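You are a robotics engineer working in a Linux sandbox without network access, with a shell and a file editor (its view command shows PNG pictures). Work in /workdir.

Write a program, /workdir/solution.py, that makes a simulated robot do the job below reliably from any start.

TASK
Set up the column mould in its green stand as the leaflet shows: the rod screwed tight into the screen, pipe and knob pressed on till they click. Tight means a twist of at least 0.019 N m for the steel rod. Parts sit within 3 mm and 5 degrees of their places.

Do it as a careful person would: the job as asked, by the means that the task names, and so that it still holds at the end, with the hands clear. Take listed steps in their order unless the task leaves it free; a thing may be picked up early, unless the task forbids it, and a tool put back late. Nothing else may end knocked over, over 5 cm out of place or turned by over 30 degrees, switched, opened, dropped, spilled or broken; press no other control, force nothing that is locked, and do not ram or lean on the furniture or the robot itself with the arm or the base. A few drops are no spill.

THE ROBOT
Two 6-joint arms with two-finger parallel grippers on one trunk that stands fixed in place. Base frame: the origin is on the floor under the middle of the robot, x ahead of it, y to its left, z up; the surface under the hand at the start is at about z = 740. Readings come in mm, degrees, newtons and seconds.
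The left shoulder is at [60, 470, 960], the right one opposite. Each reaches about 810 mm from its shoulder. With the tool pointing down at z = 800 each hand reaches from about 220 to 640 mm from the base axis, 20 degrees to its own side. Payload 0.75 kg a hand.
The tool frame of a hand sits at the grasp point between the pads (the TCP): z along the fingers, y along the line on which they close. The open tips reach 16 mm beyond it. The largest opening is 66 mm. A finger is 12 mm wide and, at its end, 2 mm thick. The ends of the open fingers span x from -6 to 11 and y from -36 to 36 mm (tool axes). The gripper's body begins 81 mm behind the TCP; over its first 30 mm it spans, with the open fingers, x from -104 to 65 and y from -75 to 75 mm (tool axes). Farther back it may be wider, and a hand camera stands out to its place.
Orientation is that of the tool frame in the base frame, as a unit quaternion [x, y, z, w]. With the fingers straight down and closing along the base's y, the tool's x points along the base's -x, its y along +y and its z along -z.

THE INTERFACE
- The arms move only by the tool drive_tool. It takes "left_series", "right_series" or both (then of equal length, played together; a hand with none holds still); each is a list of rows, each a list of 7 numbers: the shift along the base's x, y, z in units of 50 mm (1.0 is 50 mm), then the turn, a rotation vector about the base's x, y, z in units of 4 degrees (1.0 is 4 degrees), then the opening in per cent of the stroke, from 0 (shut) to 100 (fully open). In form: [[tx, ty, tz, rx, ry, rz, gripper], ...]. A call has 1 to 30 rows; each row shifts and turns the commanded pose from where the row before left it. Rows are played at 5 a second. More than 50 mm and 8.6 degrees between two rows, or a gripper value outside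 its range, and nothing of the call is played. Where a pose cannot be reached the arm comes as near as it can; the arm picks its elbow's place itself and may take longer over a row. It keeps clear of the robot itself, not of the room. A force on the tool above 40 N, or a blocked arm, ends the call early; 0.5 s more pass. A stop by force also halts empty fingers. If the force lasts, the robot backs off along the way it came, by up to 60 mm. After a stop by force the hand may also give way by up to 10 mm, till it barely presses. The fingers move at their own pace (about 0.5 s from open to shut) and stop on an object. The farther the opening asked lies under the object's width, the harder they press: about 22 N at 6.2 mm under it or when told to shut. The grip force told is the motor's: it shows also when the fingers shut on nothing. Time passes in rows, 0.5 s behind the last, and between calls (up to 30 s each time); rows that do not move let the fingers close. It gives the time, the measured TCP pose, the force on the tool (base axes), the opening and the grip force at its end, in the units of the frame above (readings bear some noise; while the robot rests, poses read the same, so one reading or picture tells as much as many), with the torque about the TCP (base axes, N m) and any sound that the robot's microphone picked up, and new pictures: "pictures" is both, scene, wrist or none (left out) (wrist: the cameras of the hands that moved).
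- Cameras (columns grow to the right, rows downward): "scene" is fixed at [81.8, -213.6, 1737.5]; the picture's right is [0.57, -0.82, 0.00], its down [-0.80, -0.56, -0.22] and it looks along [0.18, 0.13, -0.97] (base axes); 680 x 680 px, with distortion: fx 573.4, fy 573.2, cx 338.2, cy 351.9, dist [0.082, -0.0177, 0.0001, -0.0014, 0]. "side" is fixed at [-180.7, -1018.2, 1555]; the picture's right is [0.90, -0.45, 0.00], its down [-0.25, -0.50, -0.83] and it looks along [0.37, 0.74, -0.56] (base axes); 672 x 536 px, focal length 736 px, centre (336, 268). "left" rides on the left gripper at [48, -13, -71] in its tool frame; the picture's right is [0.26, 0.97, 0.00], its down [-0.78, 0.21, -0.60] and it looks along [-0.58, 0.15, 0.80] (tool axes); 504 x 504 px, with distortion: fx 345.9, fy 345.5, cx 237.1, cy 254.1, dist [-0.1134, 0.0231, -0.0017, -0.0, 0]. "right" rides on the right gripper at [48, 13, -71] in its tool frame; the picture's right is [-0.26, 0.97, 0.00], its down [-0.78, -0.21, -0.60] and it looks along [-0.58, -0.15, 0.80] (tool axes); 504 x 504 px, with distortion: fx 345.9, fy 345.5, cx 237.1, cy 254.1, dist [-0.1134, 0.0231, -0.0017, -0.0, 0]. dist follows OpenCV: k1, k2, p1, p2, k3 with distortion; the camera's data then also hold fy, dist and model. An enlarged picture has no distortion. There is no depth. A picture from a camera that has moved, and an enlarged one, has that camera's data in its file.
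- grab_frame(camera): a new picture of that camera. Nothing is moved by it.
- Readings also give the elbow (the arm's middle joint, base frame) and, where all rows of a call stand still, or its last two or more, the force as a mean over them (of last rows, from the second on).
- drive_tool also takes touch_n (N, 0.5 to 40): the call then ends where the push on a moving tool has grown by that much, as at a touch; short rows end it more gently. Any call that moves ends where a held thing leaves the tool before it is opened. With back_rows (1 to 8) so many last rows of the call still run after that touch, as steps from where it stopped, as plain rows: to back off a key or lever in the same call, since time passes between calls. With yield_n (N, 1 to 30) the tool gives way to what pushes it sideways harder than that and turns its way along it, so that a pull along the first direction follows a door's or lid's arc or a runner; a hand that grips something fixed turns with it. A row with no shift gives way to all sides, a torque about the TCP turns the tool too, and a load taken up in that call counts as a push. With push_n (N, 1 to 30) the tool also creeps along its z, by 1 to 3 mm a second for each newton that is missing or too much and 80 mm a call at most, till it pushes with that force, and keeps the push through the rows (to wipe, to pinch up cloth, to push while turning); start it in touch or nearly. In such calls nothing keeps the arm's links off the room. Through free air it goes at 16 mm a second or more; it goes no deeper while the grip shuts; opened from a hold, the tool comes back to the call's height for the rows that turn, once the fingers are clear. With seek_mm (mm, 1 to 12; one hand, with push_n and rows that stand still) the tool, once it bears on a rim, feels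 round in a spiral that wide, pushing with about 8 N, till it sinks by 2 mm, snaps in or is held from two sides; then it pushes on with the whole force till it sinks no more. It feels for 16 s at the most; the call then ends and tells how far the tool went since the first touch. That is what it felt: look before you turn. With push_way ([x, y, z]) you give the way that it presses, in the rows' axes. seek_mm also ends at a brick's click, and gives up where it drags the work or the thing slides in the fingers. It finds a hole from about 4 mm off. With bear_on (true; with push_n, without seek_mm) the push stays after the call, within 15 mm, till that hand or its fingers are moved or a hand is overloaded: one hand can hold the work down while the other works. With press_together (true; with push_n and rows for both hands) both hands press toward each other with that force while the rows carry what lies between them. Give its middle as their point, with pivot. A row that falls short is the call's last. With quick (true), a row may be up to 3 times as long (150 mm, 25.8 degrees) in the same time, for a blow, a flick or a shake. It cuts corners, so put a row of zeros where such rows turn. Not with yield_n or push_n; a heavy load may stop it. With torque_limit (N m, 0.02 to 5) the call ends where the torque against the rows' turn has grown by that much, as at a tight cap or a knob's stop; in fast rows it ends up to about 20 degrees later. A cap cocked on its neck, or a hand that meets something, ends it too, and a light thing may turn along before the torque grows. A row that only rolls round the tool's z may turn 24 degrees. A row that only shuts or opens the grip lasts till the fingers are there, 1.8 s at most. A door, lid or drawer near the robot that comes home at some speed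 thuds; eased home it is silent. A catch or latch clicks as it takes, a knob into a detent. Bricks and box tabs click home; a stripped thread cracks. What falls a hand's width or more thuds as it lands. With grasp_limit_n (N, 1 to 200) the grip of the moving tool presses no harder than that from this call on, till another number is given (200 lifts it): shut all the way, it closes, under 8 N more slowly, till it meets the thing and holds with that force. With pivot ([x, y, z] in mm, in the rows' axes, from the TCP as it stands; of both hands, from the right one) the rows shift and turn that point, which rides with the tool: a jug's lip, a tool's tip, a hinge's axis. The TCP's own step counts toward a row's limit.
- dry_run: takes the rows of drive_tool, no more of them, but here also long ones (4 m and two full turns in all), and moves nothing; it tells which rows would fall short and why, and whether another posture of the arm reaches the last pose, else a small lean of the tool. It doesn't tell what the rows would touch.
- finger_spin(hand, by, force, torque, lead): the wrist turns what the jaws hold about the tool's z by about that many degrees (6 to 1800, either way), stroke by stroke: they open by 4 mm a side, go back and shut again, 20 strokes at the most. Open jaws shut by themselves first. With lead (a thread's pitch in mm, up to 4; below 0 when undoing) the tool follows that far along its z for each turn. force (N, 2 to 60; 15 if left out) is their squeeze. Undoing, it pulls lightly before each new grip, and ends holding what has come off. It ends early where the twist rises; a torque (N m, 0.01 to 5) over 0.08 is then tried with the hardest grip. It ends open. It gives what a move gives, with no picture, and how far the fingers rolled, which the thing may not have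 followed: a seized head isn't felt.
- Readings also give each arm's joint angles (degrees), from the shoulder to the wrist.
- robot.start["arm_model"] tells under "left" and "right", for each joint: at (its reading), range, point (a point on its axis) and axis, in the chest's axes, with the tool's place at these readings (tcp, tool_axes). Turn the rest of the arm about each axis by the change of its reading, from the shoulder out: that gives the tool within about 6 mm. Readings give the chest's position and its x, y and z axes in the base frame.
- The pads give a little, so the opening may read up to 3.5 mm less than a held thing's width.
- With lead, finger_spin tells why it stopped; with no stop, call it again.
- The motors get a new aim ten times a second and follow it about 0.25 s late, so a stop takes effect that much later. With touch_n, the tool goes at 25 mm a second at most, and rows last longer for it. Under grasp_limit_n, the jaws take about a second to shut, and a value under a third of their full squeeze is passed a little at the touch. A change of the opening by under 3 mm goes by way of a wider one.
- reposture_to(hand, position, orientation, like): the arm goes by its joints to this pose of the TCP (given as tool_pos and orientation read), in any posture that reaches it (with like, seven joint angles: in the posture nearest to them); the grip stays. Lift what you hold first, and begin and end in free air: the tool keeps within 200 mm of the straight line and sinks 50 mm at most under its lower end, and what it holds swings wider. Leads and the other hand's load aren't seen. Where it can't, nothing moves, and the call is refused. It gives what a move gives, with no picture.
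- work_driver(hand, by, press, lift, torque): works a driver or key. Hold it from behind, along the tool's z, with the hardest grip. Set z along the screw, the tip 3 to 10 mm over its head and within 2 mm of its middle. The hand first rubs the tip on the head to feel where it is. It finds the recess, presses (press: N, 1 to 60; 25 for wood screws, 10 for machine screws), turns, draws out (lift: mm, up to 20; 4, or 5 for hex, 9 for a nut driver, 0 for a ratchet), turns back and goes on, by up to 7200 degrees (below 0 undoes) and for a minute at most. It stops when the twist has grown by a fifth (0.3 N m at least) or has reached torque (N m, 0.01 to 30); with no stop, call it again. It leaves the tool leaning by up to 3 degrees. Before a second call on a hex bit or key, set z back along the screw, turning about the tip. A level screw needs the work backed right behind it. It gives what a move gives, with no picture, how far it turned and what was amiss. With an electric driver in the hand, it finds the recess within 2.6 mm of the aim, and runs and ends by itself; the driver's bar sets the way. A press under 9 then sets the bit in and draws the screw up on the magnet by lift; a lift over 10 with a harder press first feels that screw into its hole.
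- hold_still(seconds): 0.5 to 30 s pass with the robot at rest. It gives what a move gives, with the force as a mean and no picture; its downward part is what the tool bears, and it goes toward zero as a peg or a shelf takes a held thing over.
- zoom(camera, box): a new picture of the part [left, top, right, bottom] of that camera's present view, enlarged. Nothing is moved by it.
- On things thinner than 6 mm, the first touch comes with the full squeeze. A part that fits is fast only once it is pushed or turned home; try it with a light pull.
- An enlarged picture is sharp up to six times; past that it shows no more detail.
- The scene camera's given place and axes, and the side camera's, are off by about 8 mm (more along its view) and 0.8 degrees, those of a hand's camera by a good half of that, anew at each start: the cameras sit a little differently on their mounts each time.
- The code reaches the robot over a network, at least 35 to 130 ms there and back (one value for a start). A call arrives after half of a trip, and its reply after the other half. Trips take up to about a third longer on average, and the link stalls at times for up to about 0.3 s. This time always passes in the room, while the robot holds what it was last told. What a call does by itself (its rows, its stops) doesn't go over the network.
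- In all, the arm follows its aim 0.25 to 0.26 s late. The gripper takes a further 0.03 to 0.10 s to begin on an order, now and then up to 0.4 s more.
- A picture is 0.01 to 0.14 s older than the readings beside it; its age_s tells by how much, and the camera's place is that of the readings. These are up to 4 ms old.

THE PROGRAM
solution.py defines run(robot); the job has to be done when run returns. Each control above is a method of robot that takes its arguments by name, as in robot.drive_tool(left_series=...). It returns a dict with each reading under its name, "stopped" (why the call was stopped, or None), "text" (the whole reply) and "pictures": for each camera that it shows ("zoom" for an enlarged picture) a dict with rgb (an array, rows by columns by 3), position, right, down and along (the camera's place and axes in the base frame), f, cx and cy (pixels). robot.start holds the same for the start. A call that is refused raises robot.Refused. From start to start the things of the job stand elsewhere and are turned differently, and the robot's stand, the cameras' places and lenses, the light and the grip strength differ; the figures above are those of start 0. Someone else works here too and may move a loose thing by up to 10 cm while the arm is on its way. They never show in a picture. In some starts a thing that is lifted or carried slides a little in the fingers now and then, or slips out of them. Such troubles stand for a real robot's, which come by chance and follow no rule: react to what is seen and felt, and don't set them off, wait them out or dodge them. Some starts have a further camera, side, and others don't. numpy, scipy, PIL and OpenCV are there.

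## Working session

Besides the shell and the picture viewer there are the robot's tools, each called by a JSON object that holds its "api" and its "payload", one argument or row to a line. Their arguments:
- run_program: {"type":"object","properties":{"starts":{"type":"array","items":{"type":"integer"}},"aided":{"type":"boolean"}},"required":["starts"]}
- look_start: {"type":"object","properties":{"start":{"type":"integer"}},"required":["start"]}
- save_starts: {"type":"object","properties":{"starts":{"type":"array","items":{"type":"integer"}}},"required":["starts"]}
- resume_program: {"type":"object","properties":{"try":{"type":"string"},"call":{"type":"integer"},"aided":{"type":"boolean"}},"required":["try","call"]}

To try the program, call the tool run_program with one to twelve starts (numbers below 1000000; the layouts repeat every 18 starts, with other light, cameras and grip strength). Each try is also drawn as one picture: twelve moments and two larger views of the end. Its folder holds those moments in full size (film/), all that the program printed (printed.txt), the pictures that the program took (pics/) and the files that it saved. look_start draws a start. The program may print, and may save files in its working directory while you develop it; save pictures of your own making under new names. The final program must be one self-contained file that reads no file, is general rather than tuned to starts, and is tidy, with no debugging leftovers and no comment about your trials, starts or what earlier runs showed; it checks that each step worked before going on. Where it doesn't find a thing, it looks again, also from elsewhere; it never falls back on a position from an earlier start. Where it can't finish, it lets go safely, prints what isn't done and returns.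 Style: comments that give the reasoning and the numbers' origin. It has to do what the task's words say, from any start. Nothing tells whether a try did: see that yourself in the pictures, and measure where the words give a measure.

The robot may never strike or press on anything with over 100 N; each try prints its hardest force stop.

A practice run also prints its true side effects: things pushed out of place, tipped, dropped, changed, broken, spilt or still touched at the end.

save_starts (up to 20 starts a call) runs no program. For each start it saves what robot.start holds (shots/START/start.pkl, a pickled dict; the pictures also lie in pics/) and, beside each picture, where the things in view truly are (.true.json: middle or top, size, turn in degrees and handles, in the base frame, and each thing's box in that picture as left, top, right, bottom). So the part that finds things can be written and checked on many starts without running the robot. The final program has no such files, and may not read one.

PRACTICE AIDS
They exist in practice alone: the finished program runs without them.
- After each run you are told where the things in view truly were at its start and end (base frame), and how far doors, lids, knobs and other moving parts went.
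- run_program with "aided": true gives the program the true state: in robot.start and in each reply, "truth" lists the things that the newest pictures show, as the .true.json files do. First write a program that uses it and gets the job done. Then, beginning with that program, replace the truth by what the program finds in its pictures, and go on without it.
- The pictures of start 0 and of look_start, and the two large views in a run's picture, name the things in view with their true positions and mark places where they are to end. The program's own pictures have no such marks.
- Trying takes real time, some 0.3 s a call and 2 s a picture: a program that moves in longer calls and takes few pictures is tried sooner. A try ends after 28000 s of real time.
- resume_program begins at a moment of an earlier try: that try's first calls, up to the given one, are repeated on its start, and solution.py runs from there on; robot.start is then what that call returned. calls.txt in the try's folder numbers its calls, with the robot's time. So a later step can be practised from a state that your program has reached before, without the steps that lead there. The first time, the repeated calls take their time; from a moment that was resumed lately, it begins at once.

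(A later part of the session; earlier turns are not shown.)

```bash
cd /workdir && cat src/b_vision.py src/d_find.py; cat tools/dev.py; cat sum.sh show.sh pics.sh
```

```text
# ---------------------------------------------------------------- pictures

ON_EDGE = 0.15  # the match of a point that is 2 px from a clear edge, or right on a faint one


class View:
    """A picture with its camera's model."""

    def __init__(self, picture):
        self.rgb = np.ascontiguousarray(picture["rgb"], np.uint8)
        self.pos = np.array(picture["position"], float)
        self.axes = Rotation.from_matrix([picture[k] for k in ("right", "down", "along")]).as_matrix()
        self.f = np.array([picture["f"], picture.get("fy", picture["f"])], float)
        self.centre = np.array([picture["cx"], picture["cy"]]) - 0.5  # counted from the first pixel's middle
        self.dist = np.array(picture.get("dist", np.zeros(5)), float)
        self.size = np.array(self.rgb.shape[1::-1])
        self.smooth = cv2.GaussianBlur(self.rgb.astype(np.float32), (0, 0), 0.7)
        self.blind = np.zeros(self.rgb.shape[:2], np.uint8)  # 1 where a finger is in the way

    def project(self, points):
        local = (np.asarray(points, float) - self.pos) @ self.axes.T
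        depth = np.maximum(local[..., 2], 1.0)
        x, y = local[..., 0] / depth, local[..., 1] / depth
        k1, k2, p1, p2, k3 = self.dist
        r2 = np.minimum(x * x + y * y, 2.0)  # the lens model only holds within the picture
        k = 1 + r2 * (k1 + r2 * (k2 + r2 * k3))
        bent = [x * k + 2 * p1 * x * y + p2 * (r2 + 2 * x * x), y * k + p1 * (r2 + 2 * y * y) + 2 * p2 * x * y]
        return np.stack(bent, -1) * self.f + self.centre

    def scale(self, point):
        """Pixels to the millimetre at a point."""
        return self.f[0] / max((point - self.pos) @ self.axes[2], 20.0)

    def sample(self, image, pixels):
        at = np.rint(np.clip(pixels, 0, self.size - 1)).astype(int)
        return image[at[..., 1], at[..., 0]]

    def shows(self, pixels):
        inside = ((pixels > 3) & (pixels < self.size - 4)).all(-1)
        return inside & (self.sample(self.blind, pixels) == 0)

    def normals(self, points, tangents):
        """Where edge points lie in the picture, and the edges' normals there."""
        pixels = self.project(points)
        return pixels, unit(self.project(points + 0.1 * tangents) - pixels)[:, ::-1] * [1, -1]

    def effects(self, points, tangents, motions):
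        """How far (px) each motion takes each edge point across its edge."""
        pixels, normals = self.normals(points, tangents)
        return np.stack([((self.project(points + 1e-3 * m) - pixels) * normals).sum(1) * 1e3 for m in motions], 1)

    def edges_along(self, pixels, normals, reach):
        """Along each normal: how far off (px) the clearest colour steps lie, and how clear (0 to 1)."""
        steps = np.arange(-reach - 3.5, reach + 3.51, 0.5)
        line = 0
        for aside in (-2, 0, 2):
            start = pixels + aside * normals[:, ::-1] * [1, -1]
            at = (start[:, None] + steps[:, None] * normals[:, None]).astype(np.float32)
            line = line + cv2.remap(self.smooth, at[..., 0], at[..., 1], cv2.INTER_CUBIC,
                                    borderMode=cv2.BORDER_REPLICATE) / 3
        slope = norm(line[:, 2:] - line[:, :-2])
        before, here, after = slope[:, 5:-7], slope[:, 6:-6], slope[:, 7:-5]
        # An edge stands out from the slope 3 px away, a shadow does not; grain reaches 2 grey levels.
        rise = np.maximum(here - np.minimum(slope[:, :-12], slope[:, 12:]) - 2, 0) * (here >= after) * (here > before)
        vertex = np.clip(0.25 * (before - after) / np.minimum(before - 2 * here + after, -1e-6), -0.25, 0.25)
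        best = np.argsort(-rise, 1)[:, :2 + reach // 4]
        return np.take_along_axis(steps[7:-7] + vertex, best, 1), np.take_along_axis(rise / (rise + 4), best, 1)

    def likely_shifts(self, points, tangents, slack, depth_slack, count=3):
        """The shifts, within the slack (mm), that best lay a set of edge points on edges."""
        middle = points.mean(0)
        scale, sight = self.scale(middle), unit(middle - self.pos)
        pixels, normals = self.normals(points, tangents)
        step = max(1.5, slack * scale / 16)
        soft = cv2.GaussianBlur(np.sqrt(self.smooth), (0, 0), 0.8 * step)  # the root lifts dark edges
        du, dv = (cv2.Sobel(soft, -1, *order) * step for order in ((1, 0), (0, 1)))
        side = np.arange(-np.ceil(slack * scale / step), slack * scale / step + 1) * step / scale
        across = np.stack(np.meshgrid(side, side), -1).reshape(-1, 2) @ self.axes[:2]
        growth = norm(self.project(points + sight) - pixels).mean()
        layers = int(min(6, np.ceil(depth_slack * growth / step)))
        shifts = np.vstack([across + d * sight for d in np.linspace(-depth_slack, depth_slack, 2 * layers + 1)])
        at = self.project(points + shifts[:, None])
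        du, dv = self.sample(du, at), self.sample(dv, at)
        normals = normals.astype(np.float32)
        over = norm(du * normals[:, :1] + dv * normals[:, 1:])
        along = norm(du * normals[:, 1:] - dv * normals[:, :1])
        score = ((over - along) / (over + along + 4) * self.shows(at)).sum(1)
        found = []
        for _ in range(count):
            best = score.argmax()
            found.append(shifts[best])
            score[norm(at[:, ::8] - at[best, ::8]).mean(1) < 2.5 * step] = -np.inf
        return found


def section_edges(section, eye):
    """Edge points of a solid of revolution seen from eye, in its own axes.

    Gives points, tangents and whether each is an outline (one face turned to the eye and one away)
    rather than a crease, which only shows by its shading.
    """
    along = np.roll(section, -1, 0) - section
    way = unit(along)
    around = (np.arange(96) + 0.5) * 2 * np.pi / 96
    far, bearing = np.hypot(*eye[:2]), np.arctan2(eye[1], eye[0])
    facing = (way[:, 1:] * (far * np.cos(around - bearing) - section[:, :1])
              - way[:, :1] * (eye[2] - section[:, 1:])) > 0
    rows = []
    for i, (r, h) in enumerate(section):
        bend = np.degrees(np.arctan2(way[i - 1, 0] * way[i, 1] - way[i - 1, 1] * way[i, 0], way[i - 1] @ way[i]))
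        outline = (facing[i] != facing[i - 1]) & (bend > 0)
        keep = (outline | (facing[i] & facing[i - 1] & (abs(bend) > 35))) & (r > 0)
        c, s = np.cos(around[keep]), np.sin(around[keep])
        rows.append(np.c_[r * c, r * s, h + 0 * c, -s, c, 0 * c, outline[keep]])
        if way[i, 1] > 0.1 and norm(along[i]) > 3:
            graze = (r + way[i, 0] / way[i, 1] * (eye[2] - h)) / max(far, 1e-6)
            count = int(norm(along[i]))
            rs, hs = (section[i] + (np.arange(count)[:, None] + 0.5) / count * along[i]).T
            for sign in (1, -1) if abs(graze) < 1 else ():
                c, s = np.cos(bearing + sign * np.arccos(graze)), np.sin(bearing + sign * np.arccos(graze))
                rest = np.tile([way[i, 0] * c, way[i, 0] * s, way[i, 1], 1], (count, 1))
                rows.append(np.c_[rs * c, rs * s, hs, rest])
    rows = np.vstack(rows)
    return rows[:, :3], rows[:, 3:6], rows[:, 6] > 0


def hides(body, eye, points):
    """Which points the body's rings and cones hide from the eye; a hit within 0.6 mm is the point's own face."""
    axes = basis(body.axis)
    p = (points - body.foot) @ axes.T
    length, d = norm(eye - points), unit(eye - points) @ axes.T
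    hit = np.zeros(len(p), bool)
    for section in SECTIONS[body.name]:
        for (r0, h0), (r1, h1) in zip(section, np.roll(section, -1, 0)):
            if h0 == h1:
                t = (h0 - p[:, 2]) / (d[:, 2] + 1e-12)
                r = norm(p[:, :2] + t[:, None] * d[:, :2])
                hit |= (t > 0.6) & (t < length) & ((r - r0) * (r - r1) < 0)
            elif max(r0, r1) > 0:
                k = (r1 - r0) / (h1 - h0)
                r = r0 + k * (p[:, 2] - h0)
                a = (d[:, :2] ** 2).sum(1) - (k * d[:, 2]) ** 2 + 1e-12
                b = (p[:, :2] * d[:, :2]).sum(1) - k * d[:, 2] * r
                square = b * b - a * ((p[:, :2] ** 2).sum(1) - r * r)
                for sign in (1, -1):
                    t = (sign * np.sqrt(np.maximum(square, 0)) - b) / a
                    h = p[:, 2] + t * d[:, 2]
                    hit |= (square > 1e-3) & (t > 0.6) & (t < length) & ((h - h0) * (h - h1) < 0)
    return hit


def visible_edges(view, body, others):
    """Like section_edges, in the base frame, for what neither the part itself nor the others hide."""
    axes = basis(body.axis)
    eye = axes @ (view.pos - body.foot)
    points, tangents, outline = map(np.concatenate, zip(*(section_edges(s, eye) for s in EDGED[body.name])))
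    # The screen's boss is a hexagon: good for hiding things, but not round.
    keep = (body.name != "screen") | (np.abs(norm(points[:, :2]) - 7.9) > 0.1)
    points, tangents = points @ axes + body.foot, tangents @ axes
    pixels = view.project(points)
    keep &= view.shows(pixels)
    # One point for each 4 px of edge, so that near and far count by their size in the picture.
    keep[1:] &= np.diff(np.cumsum(norm(np.diff(pixels, axis=0))) // 4, prepend=-1) > 0
    for solid in (body, *others):
        keep[keep] = ~hides(solid, view.pos, points[keep])
    return points[keep], tangents[keep], outline[keep]


def edge_step(view, points, tangents, weights, motions, reach, trust, expected):
    """The amounts of some motions that best lay edge points on the picture's edges within reach (px).

    trust (1 / spread) and expected tell what is known of the amounts beforehand. Rims have several
    edges side by side, so robust least squares start from many guesses. Also gives each point's match.
    """
    offsets, clear = view.edges_along(*view.normals(points, tangents), reach)
    effect, prior = view.effects(points, tangents, motions), np.diag(trust ** 2)
    weights = weights * min(1, 50 / weights.sum())  # neighbouring points err together
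    scatter = np.linalg.cholesky(np.linalg.inv(effect.T @ effect / len(points) / (reach / 4) ** 2 + prior))
    steps = np.random.default_rng(0).normal(size=(1 + 5 * (reach - 2), len(trust))) @ scatter.T
    steps[0] = 0
    for spread in np.geomspace(max(reach / 3, 1), 0.8, 7):
        miss = offsets - (steps @ effect.T)[..., None]
        match = clear / (1 + (miss / spread) ** 2)
        aims, match = offsets[np.arange(len(points)), match.argmax(2)], match.max(2)
        weighted = effect.T * (weights * match ** 2)[:, None]
        pull = weighted @ aims[..., None] + (prior @ expected)[:, None]
        steps = np.linalg.solve(weighted @ effect + prior, pull)[..., 0]
    best = np.argmax(match @ weights - norm((steps - expected) * trust) ** 2)
    return steps[best], match[best]


def first_guesses(view, guess, others, pivot, slack, height, tilt):
    """Yields the guess, upright and then tilted each way, shifted to where it meets most edges."""
    u, v, _ = basis(guess.axis)
    for way in (0 * u, u, -u, v, -v) if tilt > 1 else (0 * u,):
        body = guess.turned(tilt * way, guess.at(pivot))
        points, tangents, outline = visible_edges(view, body, others)
        some = np.flatnonzero(outline)[::max(1, outline.sum() // 70)]
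        if len(some):
            yield from map(body.moved, view.likely_shifts(points[some], tangents[some], slack, height))


def fit(view, guess, others=(), slack=4.0, height=None, tilt=3.0):
    """Fits a part's edges to a picture. Gives the body and the share of its outline that matched.

    slack and height (mm) and tilt (degrees) say how far off the guess may be; others may hide it.
    """
    height = slack if height is None else height
    trust = 1 / np.array([slack, slack, height, tilt, tilt])
    points, _, outline = visible_edges(view, guess, others)
    least = max(12, outline.sum() / 2)  # a pose that hides most of the outline would match too easily
    if outline.sum() < least:
        return guess, 0.0
    pivot = guess.offset(points[outline].mean(0))[1]
    best, best_score, best_share = guess, 0, 0.0
    for count, body in enumerate(first_guesses(view, guess, others, pivot, slack, height, tilt), 1):
        for reach in (14, 8, 4, 2):
            points, tangents, outline = visible_edges(view, body, others)
            if outline.sum() < least:
                break
            axes, middle, weights = basis(body.axis), body.at(pivot), np.where(outline, 1.0, 0.2)
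            back = np.r_[axes @ (guess.at(pivot) - middle), axes[:2] @ np.degrees(np.cross(body.axis, guess.axis))]
            step, match = edge_step(view, points, tangents, weights, body.motions(points, pivot), reach, trust, back)
            body = body.turned(step[3:] @ axes[:2], middle).moved(step[:3] @ axes)
        else:
            score = np.average(match, weights=weights) - 0.01 * norm(back * trust) ** 2
            if score > best_score:
                best, best_score, best_share = body, score, np.mean(match[outline] > ON_EDGE)
        if count % 3 == 0 and best_share > 0.95 - 0.015 * count:  # good enough to spare the other tilts
            break
    return best, best_share


def doubt(view, body, others):
    """The variance (square mm) that a fit would leave in the place of the body's top.

    Errors of neighbouring edge points go together, so each is taken to be as bad as 2 px.
    """
    points, tangents, outline = visible_edges(view, body, others)
    effect = view.effects(points, tangents, body.motions(points, HEIGHT[body.name]))[outline] / 2
    return np.trace(np.linalg.inv(effect.T @ effect + np.diag([0.02, 0.02, 0.02, 0.3, 0.3]))[:3, :3])


# ---------------------------------------------------------------- finding things by colour

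# Hue (degrees), how far it may stray, and least saturation, all relative to the grey of the table.
PAINTS = {"stand": (151, 25, 0.15), "screen": (32, 13, 0.55), "guide": (207, 20, 0.3),
          "collar": (53, 9, 0.6), "knob": (3, 14, 0.4), "holder": (39, 9, 0.28)}
# The black cup and the white pipe go by their least brightness against the table, as a logarithm.
CONTRASTS = {"cup": -0.6, "pipe": 0.4}
# Half the width of what is sure to have that colour, and of all of it: the holder's foot is square.
FOOTPRINT = {name: (0.9 * r, r) for name, r in RADIUS.items()} | {"holder": (40, 64)}


def grid(low, high, step):
    """Points on the table."""
    x, y = np.meshgrid(*(np.arange(a, b, step) for a, b in zip(low[:2], high[:2])), indexing="ij")
    return np.stack([x, y, np.full(x.shape, TABLE)], -1)


AREA_STEP = 5
AREA = grid((170, -600), (800, 600), AREA_STEP)  # all that the hands can reach in front of the robot
MIDDLE = grid((330, -300), (520, 300), 10)       # where most of what shows is sure to be table


class Colours:
    """A picture's colours relative to the table's, which takes out exposure and colour cast."""

    def __init__(self, view, table):
        self.view = view
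        logs, pixels = np.log(view.smooth + 8), view.project(table.reshape(-1, 3))
        seen = view.shows(pixels)
        logs -= np.median(view.sample(logs, pixels[seen] if seen.any() else pixels), 0)
        red, yellow = logs @ [1, -0.5, -0.5], logs @ [0, 0.866, -0.866]
        self.light, self.saturation = logs.mean(-1), np.hypot(red, yellow)
        self.hue = np.degrees(np.arctan2(yellow, red))

    def spot(self, name, places):
        """Of these places, the few where the part's colour is best ringed by bare table, and how well (0 to 1)."""
        view, places = self.view, places.reshape(-1, 1, 3)
        ring = np.array([level(a) for a in range(0, 360, 15)])
        # The outline runs round the foot on the near side and round the top on the far side.
        rise = np.clip(0.5 + 2 * unit((places - view.pos) * [1, 1, 0])[:, 0] @ ring.T, 0, 1)[..., None]
        top = UP * (10 if name in ("stand", "holder", "screen") else HEIGHT[name])
        inner, outer = FOOTPRINT[name]
        on = view.project(places + inner * ring + top)
        off = view.project(np.hstack([places + (outer + gap) * ring + rise * top for gap in (10, 18)]))

        # Bare table is grey and, shadows allowed for, as light as the rest of the ring.
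        light = view.sample(self.light, off)
        ground = np.clip(np.median(light, 1, keepdims=True), -0.5, 0.3)
        bare = (np.abs(light - ground + 0.07) < 0.27) & (view.sample(self.saturation, off) < 0.15)
        spread = np.ones((2 * int(2.5 * view.scale(places.mean((0, 1))) + 0.8) + 1,) * 2, np.uint8)
        if name in PAINTS:
            hue, stray, saturation = PAINTS[name]
            mask = (np.abs((self.hue - hue + 180) % 360 - 180) < stray) & (self.saturation > saturation)
            painted = view.sample(cv2.dilate(mask.astype(np.uint8), spread), on)
        else:
            contrast = CONTRASTS[name]
            extreme = view.sample(cv2.dilate(np.where(self.saturation < 0.2, self.light / contrast, -9), spread), on)
            painted = extreme - ground / contrast > 1

        def share(good, pixels):
            seen = view.shows(pixels)
            return (good * seen).sum(1) / np.maximum(seen.sum(1), 0.6 * seen.shape[1])

        score = share(painted, on) ** 3 * share(bare, off) ** 1.5
        found = []
        while len(found) < 4 and score.max() > 0.2:
            away = norm(places[:, 0] - places[score.argmax(), 0])
            plateau = (score >= 0.9 * score.max()) & (away < 25)
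            found.append((Body(name, places[plateau, 0].mean(0), UP), score.max()))
            score[away < outer + 20] = 0
        return found

    def find(self, name, places):
        """The part, roughly, if it stands at one of these places."""
        found, least = None, 0.4
        for body, score in self.spot(name, places):
            if name not in PAINTS:  # there is much else that is black or white, so the shape must match too
                body, share = fit(self.view, body, slack=8, height=3, tilt=0.5)
                score *= 1.8 * share ** 2
            if score > least:
                found, least = body, score
        return found

    def room(self, things):
        """For each point of the area: how far (mm) it is to what is neither table nor one of the things."""
        view = self.view
        free = ((np.abs(self.light + 0.05) < 0.4) & (self.saturation < 0.15)).astype(np.uint8)
        for body in things:
            outline = body.surface(margin=FOOTPRINT[body.name][1] - RADIUS[body.name] + 15)
            cv2.fillConvexPoly(free, cv2.convexHull(view.project(outline).astype(np.int32)), 1)
        pixels = view.project(AREA)
        free = cv2.medianBlur(view.sample(free, pixels) * view.shows(pixels), 3)
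        return cv2.distanceTransform(np.pad(free, 1), cv2.DIST_L2, 5)[1:-1, 1:-1] * AREA_STEP

# ================= development hooks (not in the final program)
import pickle, time, os, builtins, traceback
np.set_printoptions(precision=1, suppress=True, linewidth=200)
DEV = dict(calls=0, base=0, t=0, stop=None, troubles=0, max_troubles=4)
_out = open('out.txt', 'w')
class Halt(BaseException): pass
def log(*a):
    builtins.print(f"[{DEV['calls']}]", *a, file=_out, flush=True)
def print(*a):
    log(*a, f"(t={DEV['t']})")
    s = ' '.join(map(str, a))
    if s.startswith('Trouble with'):
        log(''.join(traceback.format_exc().splitlines(True)[3::2][:-1]).replace('  File "', '').replace('\n', ' | ')[-400:] if False else [f.name for f in traceback.extract_tb(__import__('sys').exc_info()[2]) if f.name != 'w'])
        DEV['troubles'] += 1
        if DEV['troubles'] > DEV['max_troubles']: raise Halt()
    if DEV['stop'] and s.startswith('Done: ' + DEV['stop']): raise Halt()
def truth(r):
    return {t['name'].split()[-1]: t for t in r.get('truth', [])}
def tbody(T, n):
    return Body(n, np.array([*T[n]['centre'][:2], T[n]['foot_top_z'][0]], float), UP)
def tstr(*names):
    T = DEV.get('T', {})
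    return '; '.join(f"{n} {T[n]['centre'][:2]} z{T[n]['foot_top_z'][0]} t{T[n]['tilt']} y{T[n]['yaw']}" for n in names if n in T)
def draw(view, body, others, im):
    p, t, o = visible_edges(view, body, others)
    if len(p):
        px, nr = view.normals(p, t); off, st = view.edges_along(px, nr, 2)
        for a, g, k in zip(px, (st / (1 + (off / .8) ** 2)).max(1) > 0.15, o):
            cv2.circle(im, tuple(np.rint(a * 16).astype(int)), 12 if k else 6, (255, 255, 0) if g else (255, 0, 255), -1, cv2.LINE_AA, 4)
    return int(o.sum())
def canvas(view):
    return (255 * (view.rgb[..., ::-1] / 255) ** 0.7).astype(np.uint8).copy()
_fit = fit
def fit(view, guess, others=(), *a, **k):
    others = list(others)
    body, share = _fit(view, guess, others, *a, **k)
    if view.pos[2] > 1400: return body, share
    if not hasattr(view, 'im'):
        view.im = canvas(view); view.tag = f"v{DEV['calls']:04d}"; view.fits = []
        if os.path.exists(view.tag + '.jpg'): view.tag += 'b'
    n = draw(view, body, others, view.im); cv2.imwrite(view.tag + '.jpg', view.im)
    pack = lambda b: (b.name, b.foot, b.axis)
    view.fits.append((pack(guess), [pack(o) for o in others], a, k, pack(body), share))
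    pickle.dump(dict(png=cv2.imencode('.png', view.rgb)[1], blind=cv2.imencode('.png', view.blind)[1], fits=view.fits,
                     **{n: getattr(view, n) for n in ('pos', 'axes', 'f', 'centre', 'dist')}), open(view.tag + '.pkl', 'wb'))
    log(f"   fit {body.name} {body.foot} tilt {np.degrees(body.axis[:2])} q {share:.2f} n {n} moved {body.foot - guess.foot} | {tstr('stand' if 'mould' in body.name else body.name)}")
    return body, share
class Spy:
    def __init__(self, robot):
        self._r = robot; self.start = robot.start; self.Refused = robot.Refused; self.last = robot.start; DEV['T'] = truth(robot.start)
    def __getattr__(self, name):
        f = getattr(self._r, name)
        def call(**k):
            DEV['calls'] += 1
            r = f(**k); self.last = r; DEV['t'] = r.get('time', DEV['t']); DEV['T'] = truth(r) or DEV['T']
            ex = [l for l in r['text'].split('\n') if not l.startswith(('left_', 'right_', 'left joints', 'right joints', 'chest', 'time'))]
            if name in ('grab_frame', 'zoom'): ex = [l for l in ex if 'heard' in l]
            if ex or r.get('stopped'): log(f"   !! {name} stopped={r.get('stopped')}", ex)
            if name == 'grab_frame' and k['camera'] == 'scene':
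                pickle.dump(dict(pic={**r['pictures']['scene'], 'rgb': cv2.imencode('.png', r['pictures']['scene']['rgb'])[1]}, T=truth(r)), open(f"s{DEV['calls']:04d}.pkl", 'wb'))
            return r
        return call
def hook(cls, name, after):
    f = getattr(cls, name)
    def w(self, *a, **k):
        r = f(self, *a, **k); after(self, r, *a, **k); return r
    setattr(cls, name, w)
def _step(tag):
    def f(a, r, point, *x, **k):
        line = DEV.get('line'); name = a.load.name if a.load else line.name if line else ''
        o, h = line.offset(a.pos + a.rot @ point) if line else (a.pos + a.rot @ point, a.pos[2])
        log(f"      . {tag} {name} miss {o[:2]} h {h:.1f} push {a.push():.1f} F {np.array(a.reply[a.side + '_ft_force'])} w {a.width} | {tstr(name)}")
    return f
hook(Arm, 'nudge', _step('n')); hook(Arm, 'bear', _step('b'))
_feed = Arm.feed
def feed(a, point, line, height, *x, **k):
    DEV['line'] = line; c = DEV['calls']
    try: r = _feed(a, point, line, height, *x, **k)
    finally: DEV['line'] = None
    name = a.load.name if a.load else line.name
    if DEV['calls'] > c: log(f"  feed {name} to {height}: {r:.1f} n {DEV['calls'] - c} miss {line.offset(a.pos + a.rot @ point)[0][:2]} push {a.push():.1f} | {tstr(name)}")
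    return r
Arm.feed = feed
hook(Arm, 'screw', lambda a, r, held, line, *x, **k: log(f"  screw twist {r:.3f} miss {line.offset(a.from_tool(held).foot)[0][:2]} z {a.pos[2]} push {a.push():.1f} | {tstr('rod', 'screen', 'cup')}"))
hook(Arm, 'stir', lambda a, r, *x, **k: log(f"  stir | {tstr('rod', 'screen', 'pipe', 'cup')}"))
hook(Body, 'takes', lambda l, r, b, below, **k: log(f"  takes {b.name} {r} off {l.offset(b.foot)[0][:2]} h {l.offset(b.foot)[1]:.1f}<{below} tilt {angle(b.axis, l.axis):.1f}"))
hook(Arm, 'follow', lambda a, r, poses, *x, **k: log(f"      . move {a.side} {a.pos} err {a.pos - poses[-1][0]} {norm(turn_of(a.rot @ poses[-1][1].T)):.1f} F {np.array(a.reply[a.side + '_ft_force'])}"))
hook(Arm, 'set_grip', lambda a, r, w: log(f"  grip {a.side} {w:.0f} -> {a.width}"))
hook(Arm, 'level_by', lambda a, r, b: log(f"  skew {a.side} {turn_of(a.skew)}"))
hook(Arm, 'calibrate', lambda a, r: log(f"  calibrate {a.side} {r} {a.camera_place}"))
hook(Bench, 'plan', lambda s, r, a, b=None, *x, **k: any(a is t for t in s.things.values()) and log(f"  plan {a.name} {a.foot[:2]}->{(b or a).foot[:2]} {r[1].side} cost {r[0]:.1f} lean {angle(r[2][:, 2], -UP):.0f} yaw {heading(r[2][:, 1]) - 90 - heading(a.foot - r[1].shoulder):.0f}"))
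hook(Bench, 'viewpoint', lambda s, r, arm, pos, rot, body: log(f"  viewpoint {r - pos} yaw {heading(rot[:, 1]) - 90 - heading(pos - arm.shoulder):.0f} doubt {doubt(arm.view(arm.picture, (r, rot)), body, [arm.load.moved(r, rot)]):.2f}"))
hook(Bench, 'check_load', lambda s, r, arm, *x, **k: log(f"  load {arm.load.name} pinch {arm.load.offset(PINCH)[0]} h {arm.load.offset(PINCH)[1]:.1f} axis {np.degrees(np.arcsin(arm.load.axis[:2]))} w {arm.width}"))
hook(Job, 'watch', lambda s, r, arm, m: log(f"  watch off {r.offset(arm.from_tool(arm.load).foot)} moved {r.foot - m.foot} | {tstr('pipe', 'cup', 'screen')}"))
hook(Bench, 'survey', lambda s, r, w: log("  survey", w, 'bias', s.bias[:2], {n: (b.foot[:2] - (DEV['T'][n]['centre'][:2] if n in DEV['T'] else 0)).round().astype(int).tolist() for n, b in s.things.items()}))
def state(job):
    pack = lambda b: b and (b.name, b.foot.tolist(), b.axis.tolist())
    return dict(calls=DEV['calls'], things={n: pack(b) for n, b in job.things.items()}, built=job.built, bias=job.bias.tolist(),
                extra={k: v for k, v in vars(job).items() if k in ('twists', 'failures')}, sounds=job.sounds,
                arms=[dict(load=pack(a.load), grip=a.grip, **{k: getattr(a, k).tolist() for k in ('aim', 'skew', 'camera_place', 'camera_axes')}) for a in job.arms])
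_init = Job.__init__
def _job_init(job, robot):
    _init(job, robot); DEV['job'] = job
    S = DEV.get('resume')
    if S:
        unpack = lambda b: b and Body(b[0], np.array(b[1]), np.array(b[2]))
        DEV['calls'] = S['calls']
        job.things = {n: unpack(b) for n, b in S['things'].items()}; job.built = S['built']; job.bias = np.array(S['bias']); vars(job).update(S['extra']); job.sounds[:] = S.get('sounds', ['snap'] * ('pipe' in S['built']))
        for a, d in zip(job.arms, S['arms']):
            a.load, a.grip = unpack(d['load']), d['grip']
            for k in ('aim', 'skew', 'camera_place', 'camera_axes'): setattr(a, k, np.array(d[k]))
            a.read(robot.start); a.look()
Job.__init__ = _job_init
_print = print
def print(*a):
    if a[0] == 'Done:':
        DEV['done'] = DEV.get('done', 0) + 1
        open(f"state{DEV['done']}.txt", 'w').write(repr({**state(DEV['job']), 'done': DEV['done']}).replace('np.float64', '').replace('np.', ''))
    _print(*a)
_run = run
def run(robot):
    DEV['done'] = DEV.get('resume', {}).get('done', 0)
    try: _run(Spy(robot))
    except Halt: log('HALT')
    except Exception: log(traceback.format_exc()); builtins.print('EXC')
    builtins.print('done', DEV['done'], 'troubles', DEV['troubles'], 'calls', DEV['calls'], 't', DEV['t'], 'cpu', round(time.process_time()))
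#!/bin/bash
for d in runs/$1_*; do echo "== $d: $(grep -c Done: $d/out.txt) done"; grep -E "Trouble|!!|Not done|Error|\['run'" $d/out.txt | sed "s/drive_tool stopped=None//; s/approached as far as the arm can//; s/'run', //; s/'<lambda>', //; s/  */ /g" | cut -c1-190; done
#!/bin/bash
# ./show.sh dir [from call] [to call] ; env V=1 shows moves
d=runs/$1; [ -d $d ] || d=$(ls -d runs/$1* | tail -1); echo $d
awk -v a=${2:-0} -v b=${3:-99999} '{ if (match($0,/^\[[0-9]+\]/)) n=substr($0,2,RLENGTH-2)+0; if (n>=a && n<=b) print }' $d/out.txt | ( [ -n "$V" ] && cat || grep -v '\]       \. ' ) | sed 's/  */ /g' | cut -c1-${W:-200}
#!/bin/bash
# ./pics.sh dir cols size calls...
d=runs/$1; [ -d $d ] || d=$(ls -d runs/$1* | tail -1); c=$2; s=$3; shift 3
python3 tools/mont.py tmp/a.png $c $s $(for n in "$@"; do ls $d/v$(printf %04d $n)*.jpg; done)
```

```bash
cd /workdir && cat exp/watchstat.py; python3 exp/watchstat.py 045 047 048 049 2>&1 | tail -70
```

```text
import re,sys,glob,numpy as np
for d in sorted(sum((glob.glob(f'runs/{a}_*') for a in sys.argv[1:]),[])):
    L=open(d+'/out.txt').read().split('\n'); out=[]
    for i,l in enumerate(L):
        m=re.search(r'^\[(\d+)\]\s+watch off \(array\(\[([^\]]*)\]\), np.float64\(([^)]*)\)',l)
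        if m:
            v=np.array(m[2].split(','),float); q=re.search(r'q (\S+)',L[i-2])[1]
            out.append(f"[{m[1]}] {v[0]:5.1f},{v[1]:5.1f} h{float(m[3]):.0f} q{q}")
    print(d[5:].ljust(12),' | '.join(out))
045_start0   [435]  -6.7, -1.5 h233 q0.90 | [453]  11.3, -5.7 h47 q0.91 | [459]  -1.4, -1.5 h47 q0.92
045_start11  [429]  -2.1,  0.2 h235 q0.85 | [447]   8.5,  0.6 h45 q0.88 | [455]  -1.3,  1.3 h48 q0.89
045_start14  [413]   1.5, 12.2 h233 q0.89 | [432]   8.7, -1.6 h46 q0.85 | [440]   0.2,  1.1 h47 q0.84
045_start15  [521]   6.9,  0.8 h233 q0.83 | [539]  -3.5,  1.7 h47 q0.88
045_start17  [511]   1.5,  1.8 h237 q0.93 | [530]  -2.5, -0.6 h47 q0.86
045_start20  [476]  14.0,-24.9 h234 q0.85 | [495] -13.5,  7.0 h45 q0.83 | [504]  -1.6,  0.6 h48 q0.83
045_start22  [425]   6.3, -1.5 h242 q0.87 | [442]  -4.1,  4.3 h46 q0.88 | [450]   0.5, -0.2 h47 q0.85
045_start25  [448]  10.9,  7.0 h231 q0.92 | [467]  -9.2,  3.9 h48 q0.89 | [474]   0.8, -1.9 h48 q0.90
045_start3   [434]  -4.4,  1.5 h207 q0.97 | [452]   4.6, -5.6 h45 q0.88 | [461]  -1.8,  0.2 h47 q0.89
045_start31  [427]   4.1,-15.1 h229 q0.89 | [444]  -1.9,  1.5 h47 q0.89
045_start34  [406]  10.4,  6.9 h231 q0.87 | [424] -10.1, -2.1 h48 q0.87 | [433]   0.0, -0.9 h48 q0.88
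045_start8   [394]   6.3, -6.8 h241 q0.86 | [412]  -4.4,  4.4 h48 q0.86 | [418]  -1.6, -3.4 h45 q0.86
047_start3   [435]  -2.8,  3.3 h228 q0.90 | [454]   4.4, -7.9 h46 q0.84 | [461]  -1.8,  2.0 h45 q0.84
047_start37  [455]   1.3,  2.0 h238 q0.96 | [473]  -1.0, -1.5 h46 q0.88
047_start38  [481]  15.8,-15.3 h234 q0.96 | [500] -12.3,  8.8 h45 q0.82 | [508]  -0.3, -0.5 h48 q0.82
047_start39  [467]   7.6, 14.4 h233 q0.87 | [484]   4.5, -2.1 h43 q0.85 | [494]  -1.2, -1.0 h49 q0.85
047_start40  [441]   3.6,  0.1 h239 q0.89 | [460]  -3.0,  4.5 h46 q0.86 | [466]  -2.0, -0.3 h47 q0.85
047_start41  [438]  14.7,  1.0 h234 q0.89 | [456]  -4.7,  1.3 h44 q0.85 | [463]  -0.0,  0.6 h46 q0.85
047_start42  [410]  12.4,-17.1 h231 q0.93 | [429]  -3.5,  3.2 h46 q0.88 | [435]   0.8, -0.0 h47 q0.87
047_start44  [368]  -2.7, -2.8 h239 q0.94 | [388]  -0.1,  6.8 h48 q0.85 | [395]  -0.6,  0.9 h47 q0.84 | [409]   0.1,  0.4 h46 q0.83 | [425]   2.0,  0.2 h48 q0.85 | [442]   0.7,  1.3 h47 q0.85
047_start45  [427]   5.9, -8.1 h238 q0.93 | [445]  -1.8,  9.1 h47 q0.83 | [451]   0.8, -0.6 h49 q0.84
047_start46  [454]  -6.6, -3.5 h232 q0.91 | [473]  -1.6,  2.0 h47 q0.88
047_start48  
047_start50  [474]   1.0,  8.4 h235 q0.90 | [493]   7.4, -1.1 h45 q0.85 | [502]  -0.3,  0.8 h48 q0.85
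048_start39  [433]   8.8, 17.8 h230 q0.86 | [451]   3.1, -2.0 h43 q0.84 | [466]   0.6, -5.6 h52 q0.84 | [472]  -0.8, -0.8 h48 q0.85
048_start48  [405]   5.2, -5.8 h234 q0.89 | [424]  -2.5,  2.0 h48 q0.84
048_start51  [414]   3.0, -1.8 h231 q0.85 | [433]  -2.4,  2.4 h46 q0.90
048_start52  [403]   9.2,  8.0 h234 q0.88 | [422]  -8.8,  0.7 h46 q0.88 | [430]  -1.6, -0.1 h47 q0.89
048_start53  [436]   5.8,  8.0 h236 q0.92 | [455]  -0.3, -5.9 h47 q0.88 | [464]  -0.5,  0.7 h48 q0.88
048_start54  [471]  -7.5,  0.1 h234 q0.94 | [490]   7.3, -0.9 h49 q0.82 | [496]  -0.5,  0.6 h45 q0.82
048_start55  [466]   1.2,  0.6 h239 q0.93 | [485]   0.1,  0.4 h47 q0.88
048_start56  [486]  17.2,-13.6 h235 q0.91 | [504] -11.0,  7.7 h46 q0.83 | [512]   0.4,  1.2 h48 q0.85
048_start57  [447]  -5.5,  3.2 h231 q0.84 | [465]   5.0, -4.8 h46 q0.85 | [474]  -0.9,  0.3 h48 q0.86
048_start58  [450]   4.8,  1.7 h244 q0.97 | [469]  -6.7,  1.2 h45 q0.86 | [478]   0.1,  0.3 h48 q0.88
048_start59  [432]   9.4,  3.1 h233 q0.89 | [451]  -5.0,  1.4 h43 q0.85 | [458]  -0.4, -0.8 h47 q0.86
048_start60  [430]  17.3,-16.7 h233 q0.94 | [448] -16.0,  8.0 h47 q0.87 | [455]   0.7,  0.4 h46 q0.89
049_start61  [469]  11.1,  0.5 h235 q0.86 | [488]  -9.8,  4.3 h47 q0.88 | [496]  -0.9,  0.7 h46 q0.88
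049_start62  [363]  -2.6, -1.9 h238 q0.79 | [382]   4.0,  6.3 h47 q0.88 | [389]  -0.4,  1.8 h48 q0.87
049_start63  [422]   7.5, -5.8 h237 q0.98 | [440]  -5.9,  6.6 h48 q0.85 | [450]  -0.8, -0.8 h47 q0.85
049_start64  [429]   1.0, -0.8 h232 q0.93 | [447]  -1.2, -0.9 h47 q0.86
049_start65  [431]  -2.9,  1.7 h236 q0.90 | [449]   6.5,  0.4 h44 q0.89 | [459]  -0.6,  0.0 h48 q0.88
049_start66  [399]   3.9,  6.4 h238 q0.88 | [417]   2.2,  1.2 h46 q0.89
049_start67  [414]   0.8,-14.3 h233 q0.86 | [432]   0.2,  1.6 h47 q0.88
049_start68  [386]   4.6,  6.9 h235 q0.85 | [404]   7.1, -1.1 h45 q0.83 | [414]   0.5,  1.0 h48 q0.84
049_start69  [390]   1.9, -0.3 h232 q0.86 | [408]   0.3, -1.1 h46 q0.89
049_start70  [423]   5.6,  7.0 h232 q0.89 | [440] -11.4, -2.1 h43 q0.88 | [449]  -1.2, -1.2 h47 q0.89
049_start71  [436]   3.8,  3.2 h235 q0.93 | [455]  -2.0, -1.9 h47 q0.89 | [469]   0.3, -1.4 h47 q0.89
049_start72  [465]  -6.4,  5.4 h233 q0.92 | [482]   7.1,  1.0 h49 q0.87 | [489]   0.1,  0.7 h47 q0.85
```

```bash
cd /workdir && cat exp/drag.py; python3 exp/drag.py 045 047 048 049 2>&1 | tail -60
```

```text
import re,sys,glob,numpy as np
num=lambda s: np.array(s.replace(',',' ').split(),float)
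for d in sorted(sum((glob.glob(f'runs/{a}_*') for a in sys.argv[1:]),[])):
    L=open(d+'/out.txt').read().split('\n'); out=[]; top=(0,'')
    for i,l in enumerate(L):
        m=re.search(r' F \[([^\]]*)\]',l)
        if m and np.linalg.norm(num(m[1]))>top[0] and 'grip' not in L[i-1]: top=(np.linalg.norm(num(m[1])),re.sub(' +',' ',l)[:60])
        if 'feed stand' in l:
            for x in L[i+1:i+9]:
                if '. move' in x:
                    out.append(re.sub(' +',' ',x).replace('. move','')+f" |F|={np.linalg.norm(num(re.search(r' F .([^]]*)',x)[1])):.0f}"); break
    print(d[5:].ljust(12),' | '.join(out), f'   MAX other {top[0]:.0f}',top[1] if top[0]>28 else '')
045_start0   [80]  right [252.7 -34.7 775.1] err [7.9 0.1 1.3] 1.0 F [ 11.8 15.2 -11.5] |F|=22    MAX other 28 
045_start11  [70]  left [284.4 -74.3 775. ] err [12.8 8.5 1.1] 1.6 F [-4.8 30.8 7.6] |F|=32    MAX other 28 
045_start14  [40]  right [280.4 -20.7 777.8] err [14.1 -1.5 4.1] 1.5 F [13.6 13.5 -9.5] |F|=21    MAX other 29 [405] . move left [ 309.1 -39.9 1097.6] err [ 0.2 -1.7 -10.6
045_start15  [75]  right [254.5 -33. 773.8] err [10.9 1.7 2.6] 1.3 F [ 13.3 16. -11.2] |F|=24    MAX other 25 
045_start17  [154]  left [273.7 -14.7 772.7] err [13.1 7.5 -1.3] 2.4 F [-4.6 26.8 8.6] |F|=29    MAX other 26 
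045_start20  [73]  right [378.2 -68.9 773.5] err [ 7.8 -2.6 -0.4] 0.7 F [ 15.5 12.8 -13.6] |F|=24    MAX other 29 [134] . n cup miss [ 0.9 -1.2] h 19.4 push 0.2 F [-23.1 16.2
045_start22  [76]  left [358.3 -93.6 771. ] err [22.9 11.7 2.5] 2.1 F [-0.7 29.4 5.8] |F|=30    MAX other 32 [192] . n rod miss [ 0.4 -0.8] h 179.6 push -10.1 F [26.8 16
045_start25  [37]  left [272.3 18.1 777.3] err [14.7 0.9 1.6] 1.3 F [ 15.1 -12.6 -7.4] |F|=21 | [96]  left [275.8 -24.5 773.8] err [ 5.9 8.9 -0.8] 1.4 F [-6.6 26.6 6.6] |F|=28    MAX other 24 
045_start3   [38]  right [312.4 -37.6 772.7] err [3. 3.9 1. ] 1.8 F [ 12.5 17.8 -15.4] |F|=27    MAX other 29 [436] . move left [ 332.1 -69.6 1088.9] err [-0.4 -2.3 -5.8]
045_start31  [37]  right [279.1 -33.6 774.1] err [11.3 -1.3 -0.1] 0.9 F [ 15. 15.4 -12.9] |F|=25    MAX other 28 
045_start34  [38]  right [245.9 -40.3 774.2] err [4.8 0.7 0.4] 1.3 F [ 10.9 15.4 -13.1] |F|=23    MAX other 25 
045_start8       MAX other 23 
047_start3   [37]  right [313.3 -36.6 773.5] err [3.9 5. 0.8] 2.0 F [ 13.3 17.9 -13.4] |F|=26    MAX other 29 [428] . move left [ 333.7 -69.4 1076.9] err [ 1.1 -1.9 -6.3]
047_start37  [78]  left [278.1 -40.9 774.7] err [15.5 0.9 2.8] 1.2 F [ 13.4 -13.3 -11.6] |F|=22    MAX other 24 
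047_start38  [71]  right [377.4 -66.6 773.6] err [ 7.9 -0.9 -0.1] 1.0 F [ 15.5 12. -12.7] |F|=23    MAX other 27 
047_start39  [75]  right [269.8 -48.3 773.3] err [5.1 3.7 0.8] 1.9 F [ 12.4 14.9 -12.2] |F|=23    MAX other 29 [460] . move left [ 299.7 -67.9 1081.3] err [-0.1 -2.9 -2.5]
047_start40  [79]  left [351.1 -92.6 773.3] err [18.5 11. 4.7] 2.3 F [-2.2 28.3 4. ] |F|=29    MAX other 32 [195] . move right [ 563.6 -144.2 956.4] err [ 1.5 0.4 -0.3]
047_start41  [72]  right [319.7 -35.3 772.7] err [5.8 1.4 1.5] 1.5 F [ 13.1 16.2 -13.9] |F|=25    MAX other 28 [431] . move left [ 354.7 -39.6 1081.1] err [ 2.5 -0.7 -2.4]
047_start42  [56]  right [383.4 -77.8 770. ] err [ 7.5 -1. 3.4] 1.5 F [ 14.4 10.8 -10.8] |F|=21    MAX other 32 [403] . move left [ 405.9 -97.1 1073.8] err [ 0.7 -3. -8.9] 
047_start44      MAX other 23 
047_start45  [73]  right [335.7 -33.1 772.9] err [14.8 -0.9 1.4] 1.9 F [16.1 12.1 -9.3] |F|=22    MAX other 29 [189] . move right [ 599.6 -271.9 952.1] err [ 2.3 0.9 -3. ]
047_start46  [76]  left [334.4 -56.2 770.4] err [ 8.8 8.2 -0.9] 0.3 F [-9.3 29.1 10.7] |F|=32    MAX other 25 
047_start48  [39]  right [288.4 -18.6 777.6] err [10.6 -1.2 3.1] 1.2 F [ 11. 12.2 -14.9] |F|=22    MAX other 22 
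047_start50  [42]  right [282.5 -14.7 782.5] err [0.3 0.1 0.1] 0.0 F [-2.1 -2.8 -0.1] |F|=4    MAX other 29 [466] . move left [ 331.1 -40.2 1098.8] err [ -0.1 -1.6 -10.
048_start39  [78]  right [268.7 -51.7 773.2] err [3.8 0.6 1.3] 1.8 F [ 11. 14.5 -14.8] |F|=23    MAX other 30 [425] . move left [ 297.9 -73.6 1102.1] err [-1.1 -5. -5.5] 
048_start48  [39]  right [287. -21.2 775. ] err [11. -2.8 1.6] 1.1 F [ 12.6 13.5 -14.5] |F|=23    MAX other 24 
048_start51  [37]  right [250.8 -35.1 773.8] err [7.5 2.5 3.6] 1.4 F [ 12.7 17.1 -11.3] |F|=24    MAX other 25 
048_start52  [37]  right [251.1 -33. 776.4] err [7.1 2.2 1.4] 1.6 F [ 12.3 16.4 -12.4] |F|=24    MAX other 24 
048_start53  [74]  left [274.6 -42.6 772.3] err [ 7.9 9.4 -0.8] 2.0 F [-5.1 32.3 7.9] |F|=34    MAX other 27 
048_start54  [72]  right [256.9 -35.9 773.7] err [11.4 0.8 1.2] 0.8 F [ 12.7 14.9 -10. ] |F|=22    MAX other 27 
048_start55  [81]  left [281.8 -33.8 772.9] err [16.7 4.6 1.5] 1.2 F [ 15.6 -13.8 -10.4] |F|=23    MAX other 24 
048_start56  [74]  right [379.2 -74. 773.8] err [ 5.4 -2.5 0. ] 1.2 F [ 16. 11.7 -14.1] |F|=24    MAX other 29 [128] . move left [644.1 44.6 799.5] err [-0.8 4.5 -4.9] 0.6
048_start57  [38]  right [314.9 -49.2 773.6] err [-0.2 3.2 1.2] 1.7 F [ 13.1 17. -13.8] |F|=26    MAX other 31 [440] . move left [ 332.8 -78.5 1080.6] err [-0.3 -2.1 -3.6]
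048_start58  [78]  left [359.6 -92.6 774.2] err [26.3 14. 5.3] 2.6 F [ 1.1 28.1 7.3] |F|=29    MAX other 33 [201] . move right [ 563.8 -143.8 954.3] err [ 1.9 0.8 -2.7]
048_start59  [75]  right [324.2 -28. 777. ] err [9.8 3.9 6.2] 1.4 F [ 13.9 14.6 -10.7] |F|=23    MAX other 27 
048_start60  [76]  right [383. -72.1 771.7] err [11.7 2.8 4.7] 1.3 F [ 14. 11.8 -13.5] |F|=23    MAX other 28 [423] . move left [ 402.5 -89.6 1075.5] err [ 1.7 -2.7 -7. ]
049_start61  [39]  left [270.3 20. 774.7] err [11.3 4.1 0.3] 0.9 F [ 14.8 -13.6 -6.7] |F|=21 | [97]  left [275.4 -30.9 775.5] err [3.5 7.7 0.2] 1.1 F [-8.3 27. 4. ] |F|=29    MAX other 23 
049_start62      MAX other 23 
049_start63  [73]  right [330.1 -32.9 771.6] err [12.7 -5.1 0.9] 1.0 F [15.5 10.4 -9.4] |F|=21    MAX other 29 [187] . n rod miss [0.5 0.2] h 179.9 push -9.8 F [27.4 7.7 3
049_start64  [73]  left [306.7 -85.4 774.1] err [ 9.4 12.8 0.3] 1.8 F [-7.4 38.3 10.3] |F|=40    MAX other 32 [50] . n cup miss [0.3 0.6] h -3.1 push 19.2 F [-13.7 -3.6 2
049_start65  [70]  left [281.1 -65.6 773.1] err [14.4 12.7 1.3] 1.9 F [-4.6 32. 11.2] |F|=34    MAX other 27 
049_start66  [40]  right [282.6 -13.6 774.3] err [ 9.7 -2.7 0.8] 1.4 F [ 11.9 13.8 -14.1] |F|=23    MAX other 26 
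049_start67  [38]  right [280.1 -31.3 774.5] err [10.8 -0.6 -0.2] 1.1 F [ 15.8 14.5 -11.2] |F|=24    MAX other 28 
049_start68  [39]  right [277.2 -18.7 777.3] err [8.7 1.6 3.2] 1.4 F [ 12.3 15. -13. ] |F|=23    MAX other 27 
049_start69  [39]  right [248.8 -40.7 772.3] err [ 5.4 -0.4 1.6] 0.9 F [ 11.7 15.9 -14.6] |F|=25    MAX other 25 
049_start70  [36]  right [251.2 -34.2 774.7] err [9.6 1.8 0.5] 1.4 F [ 14. 15.4 -10.7] |F|=23    MAX other 24 
049_start71  [75]  left [277.1 -41.7 772.5] err [ 7.3 10.7 -1. ] 1.5 F [-6.7 30.7 6.4] |F|=32    MAX other 27 
049_start72  [90]  left [280.5 -36.3 768.6] err [42.8 42.9 -0.3] 1.6 F [-0.4 27.5 8.6] |F|=29    MAX other 29 [90] . move left [280.5 -36.3 768.6] err [42.8 42.9 -0.3] 1.
```

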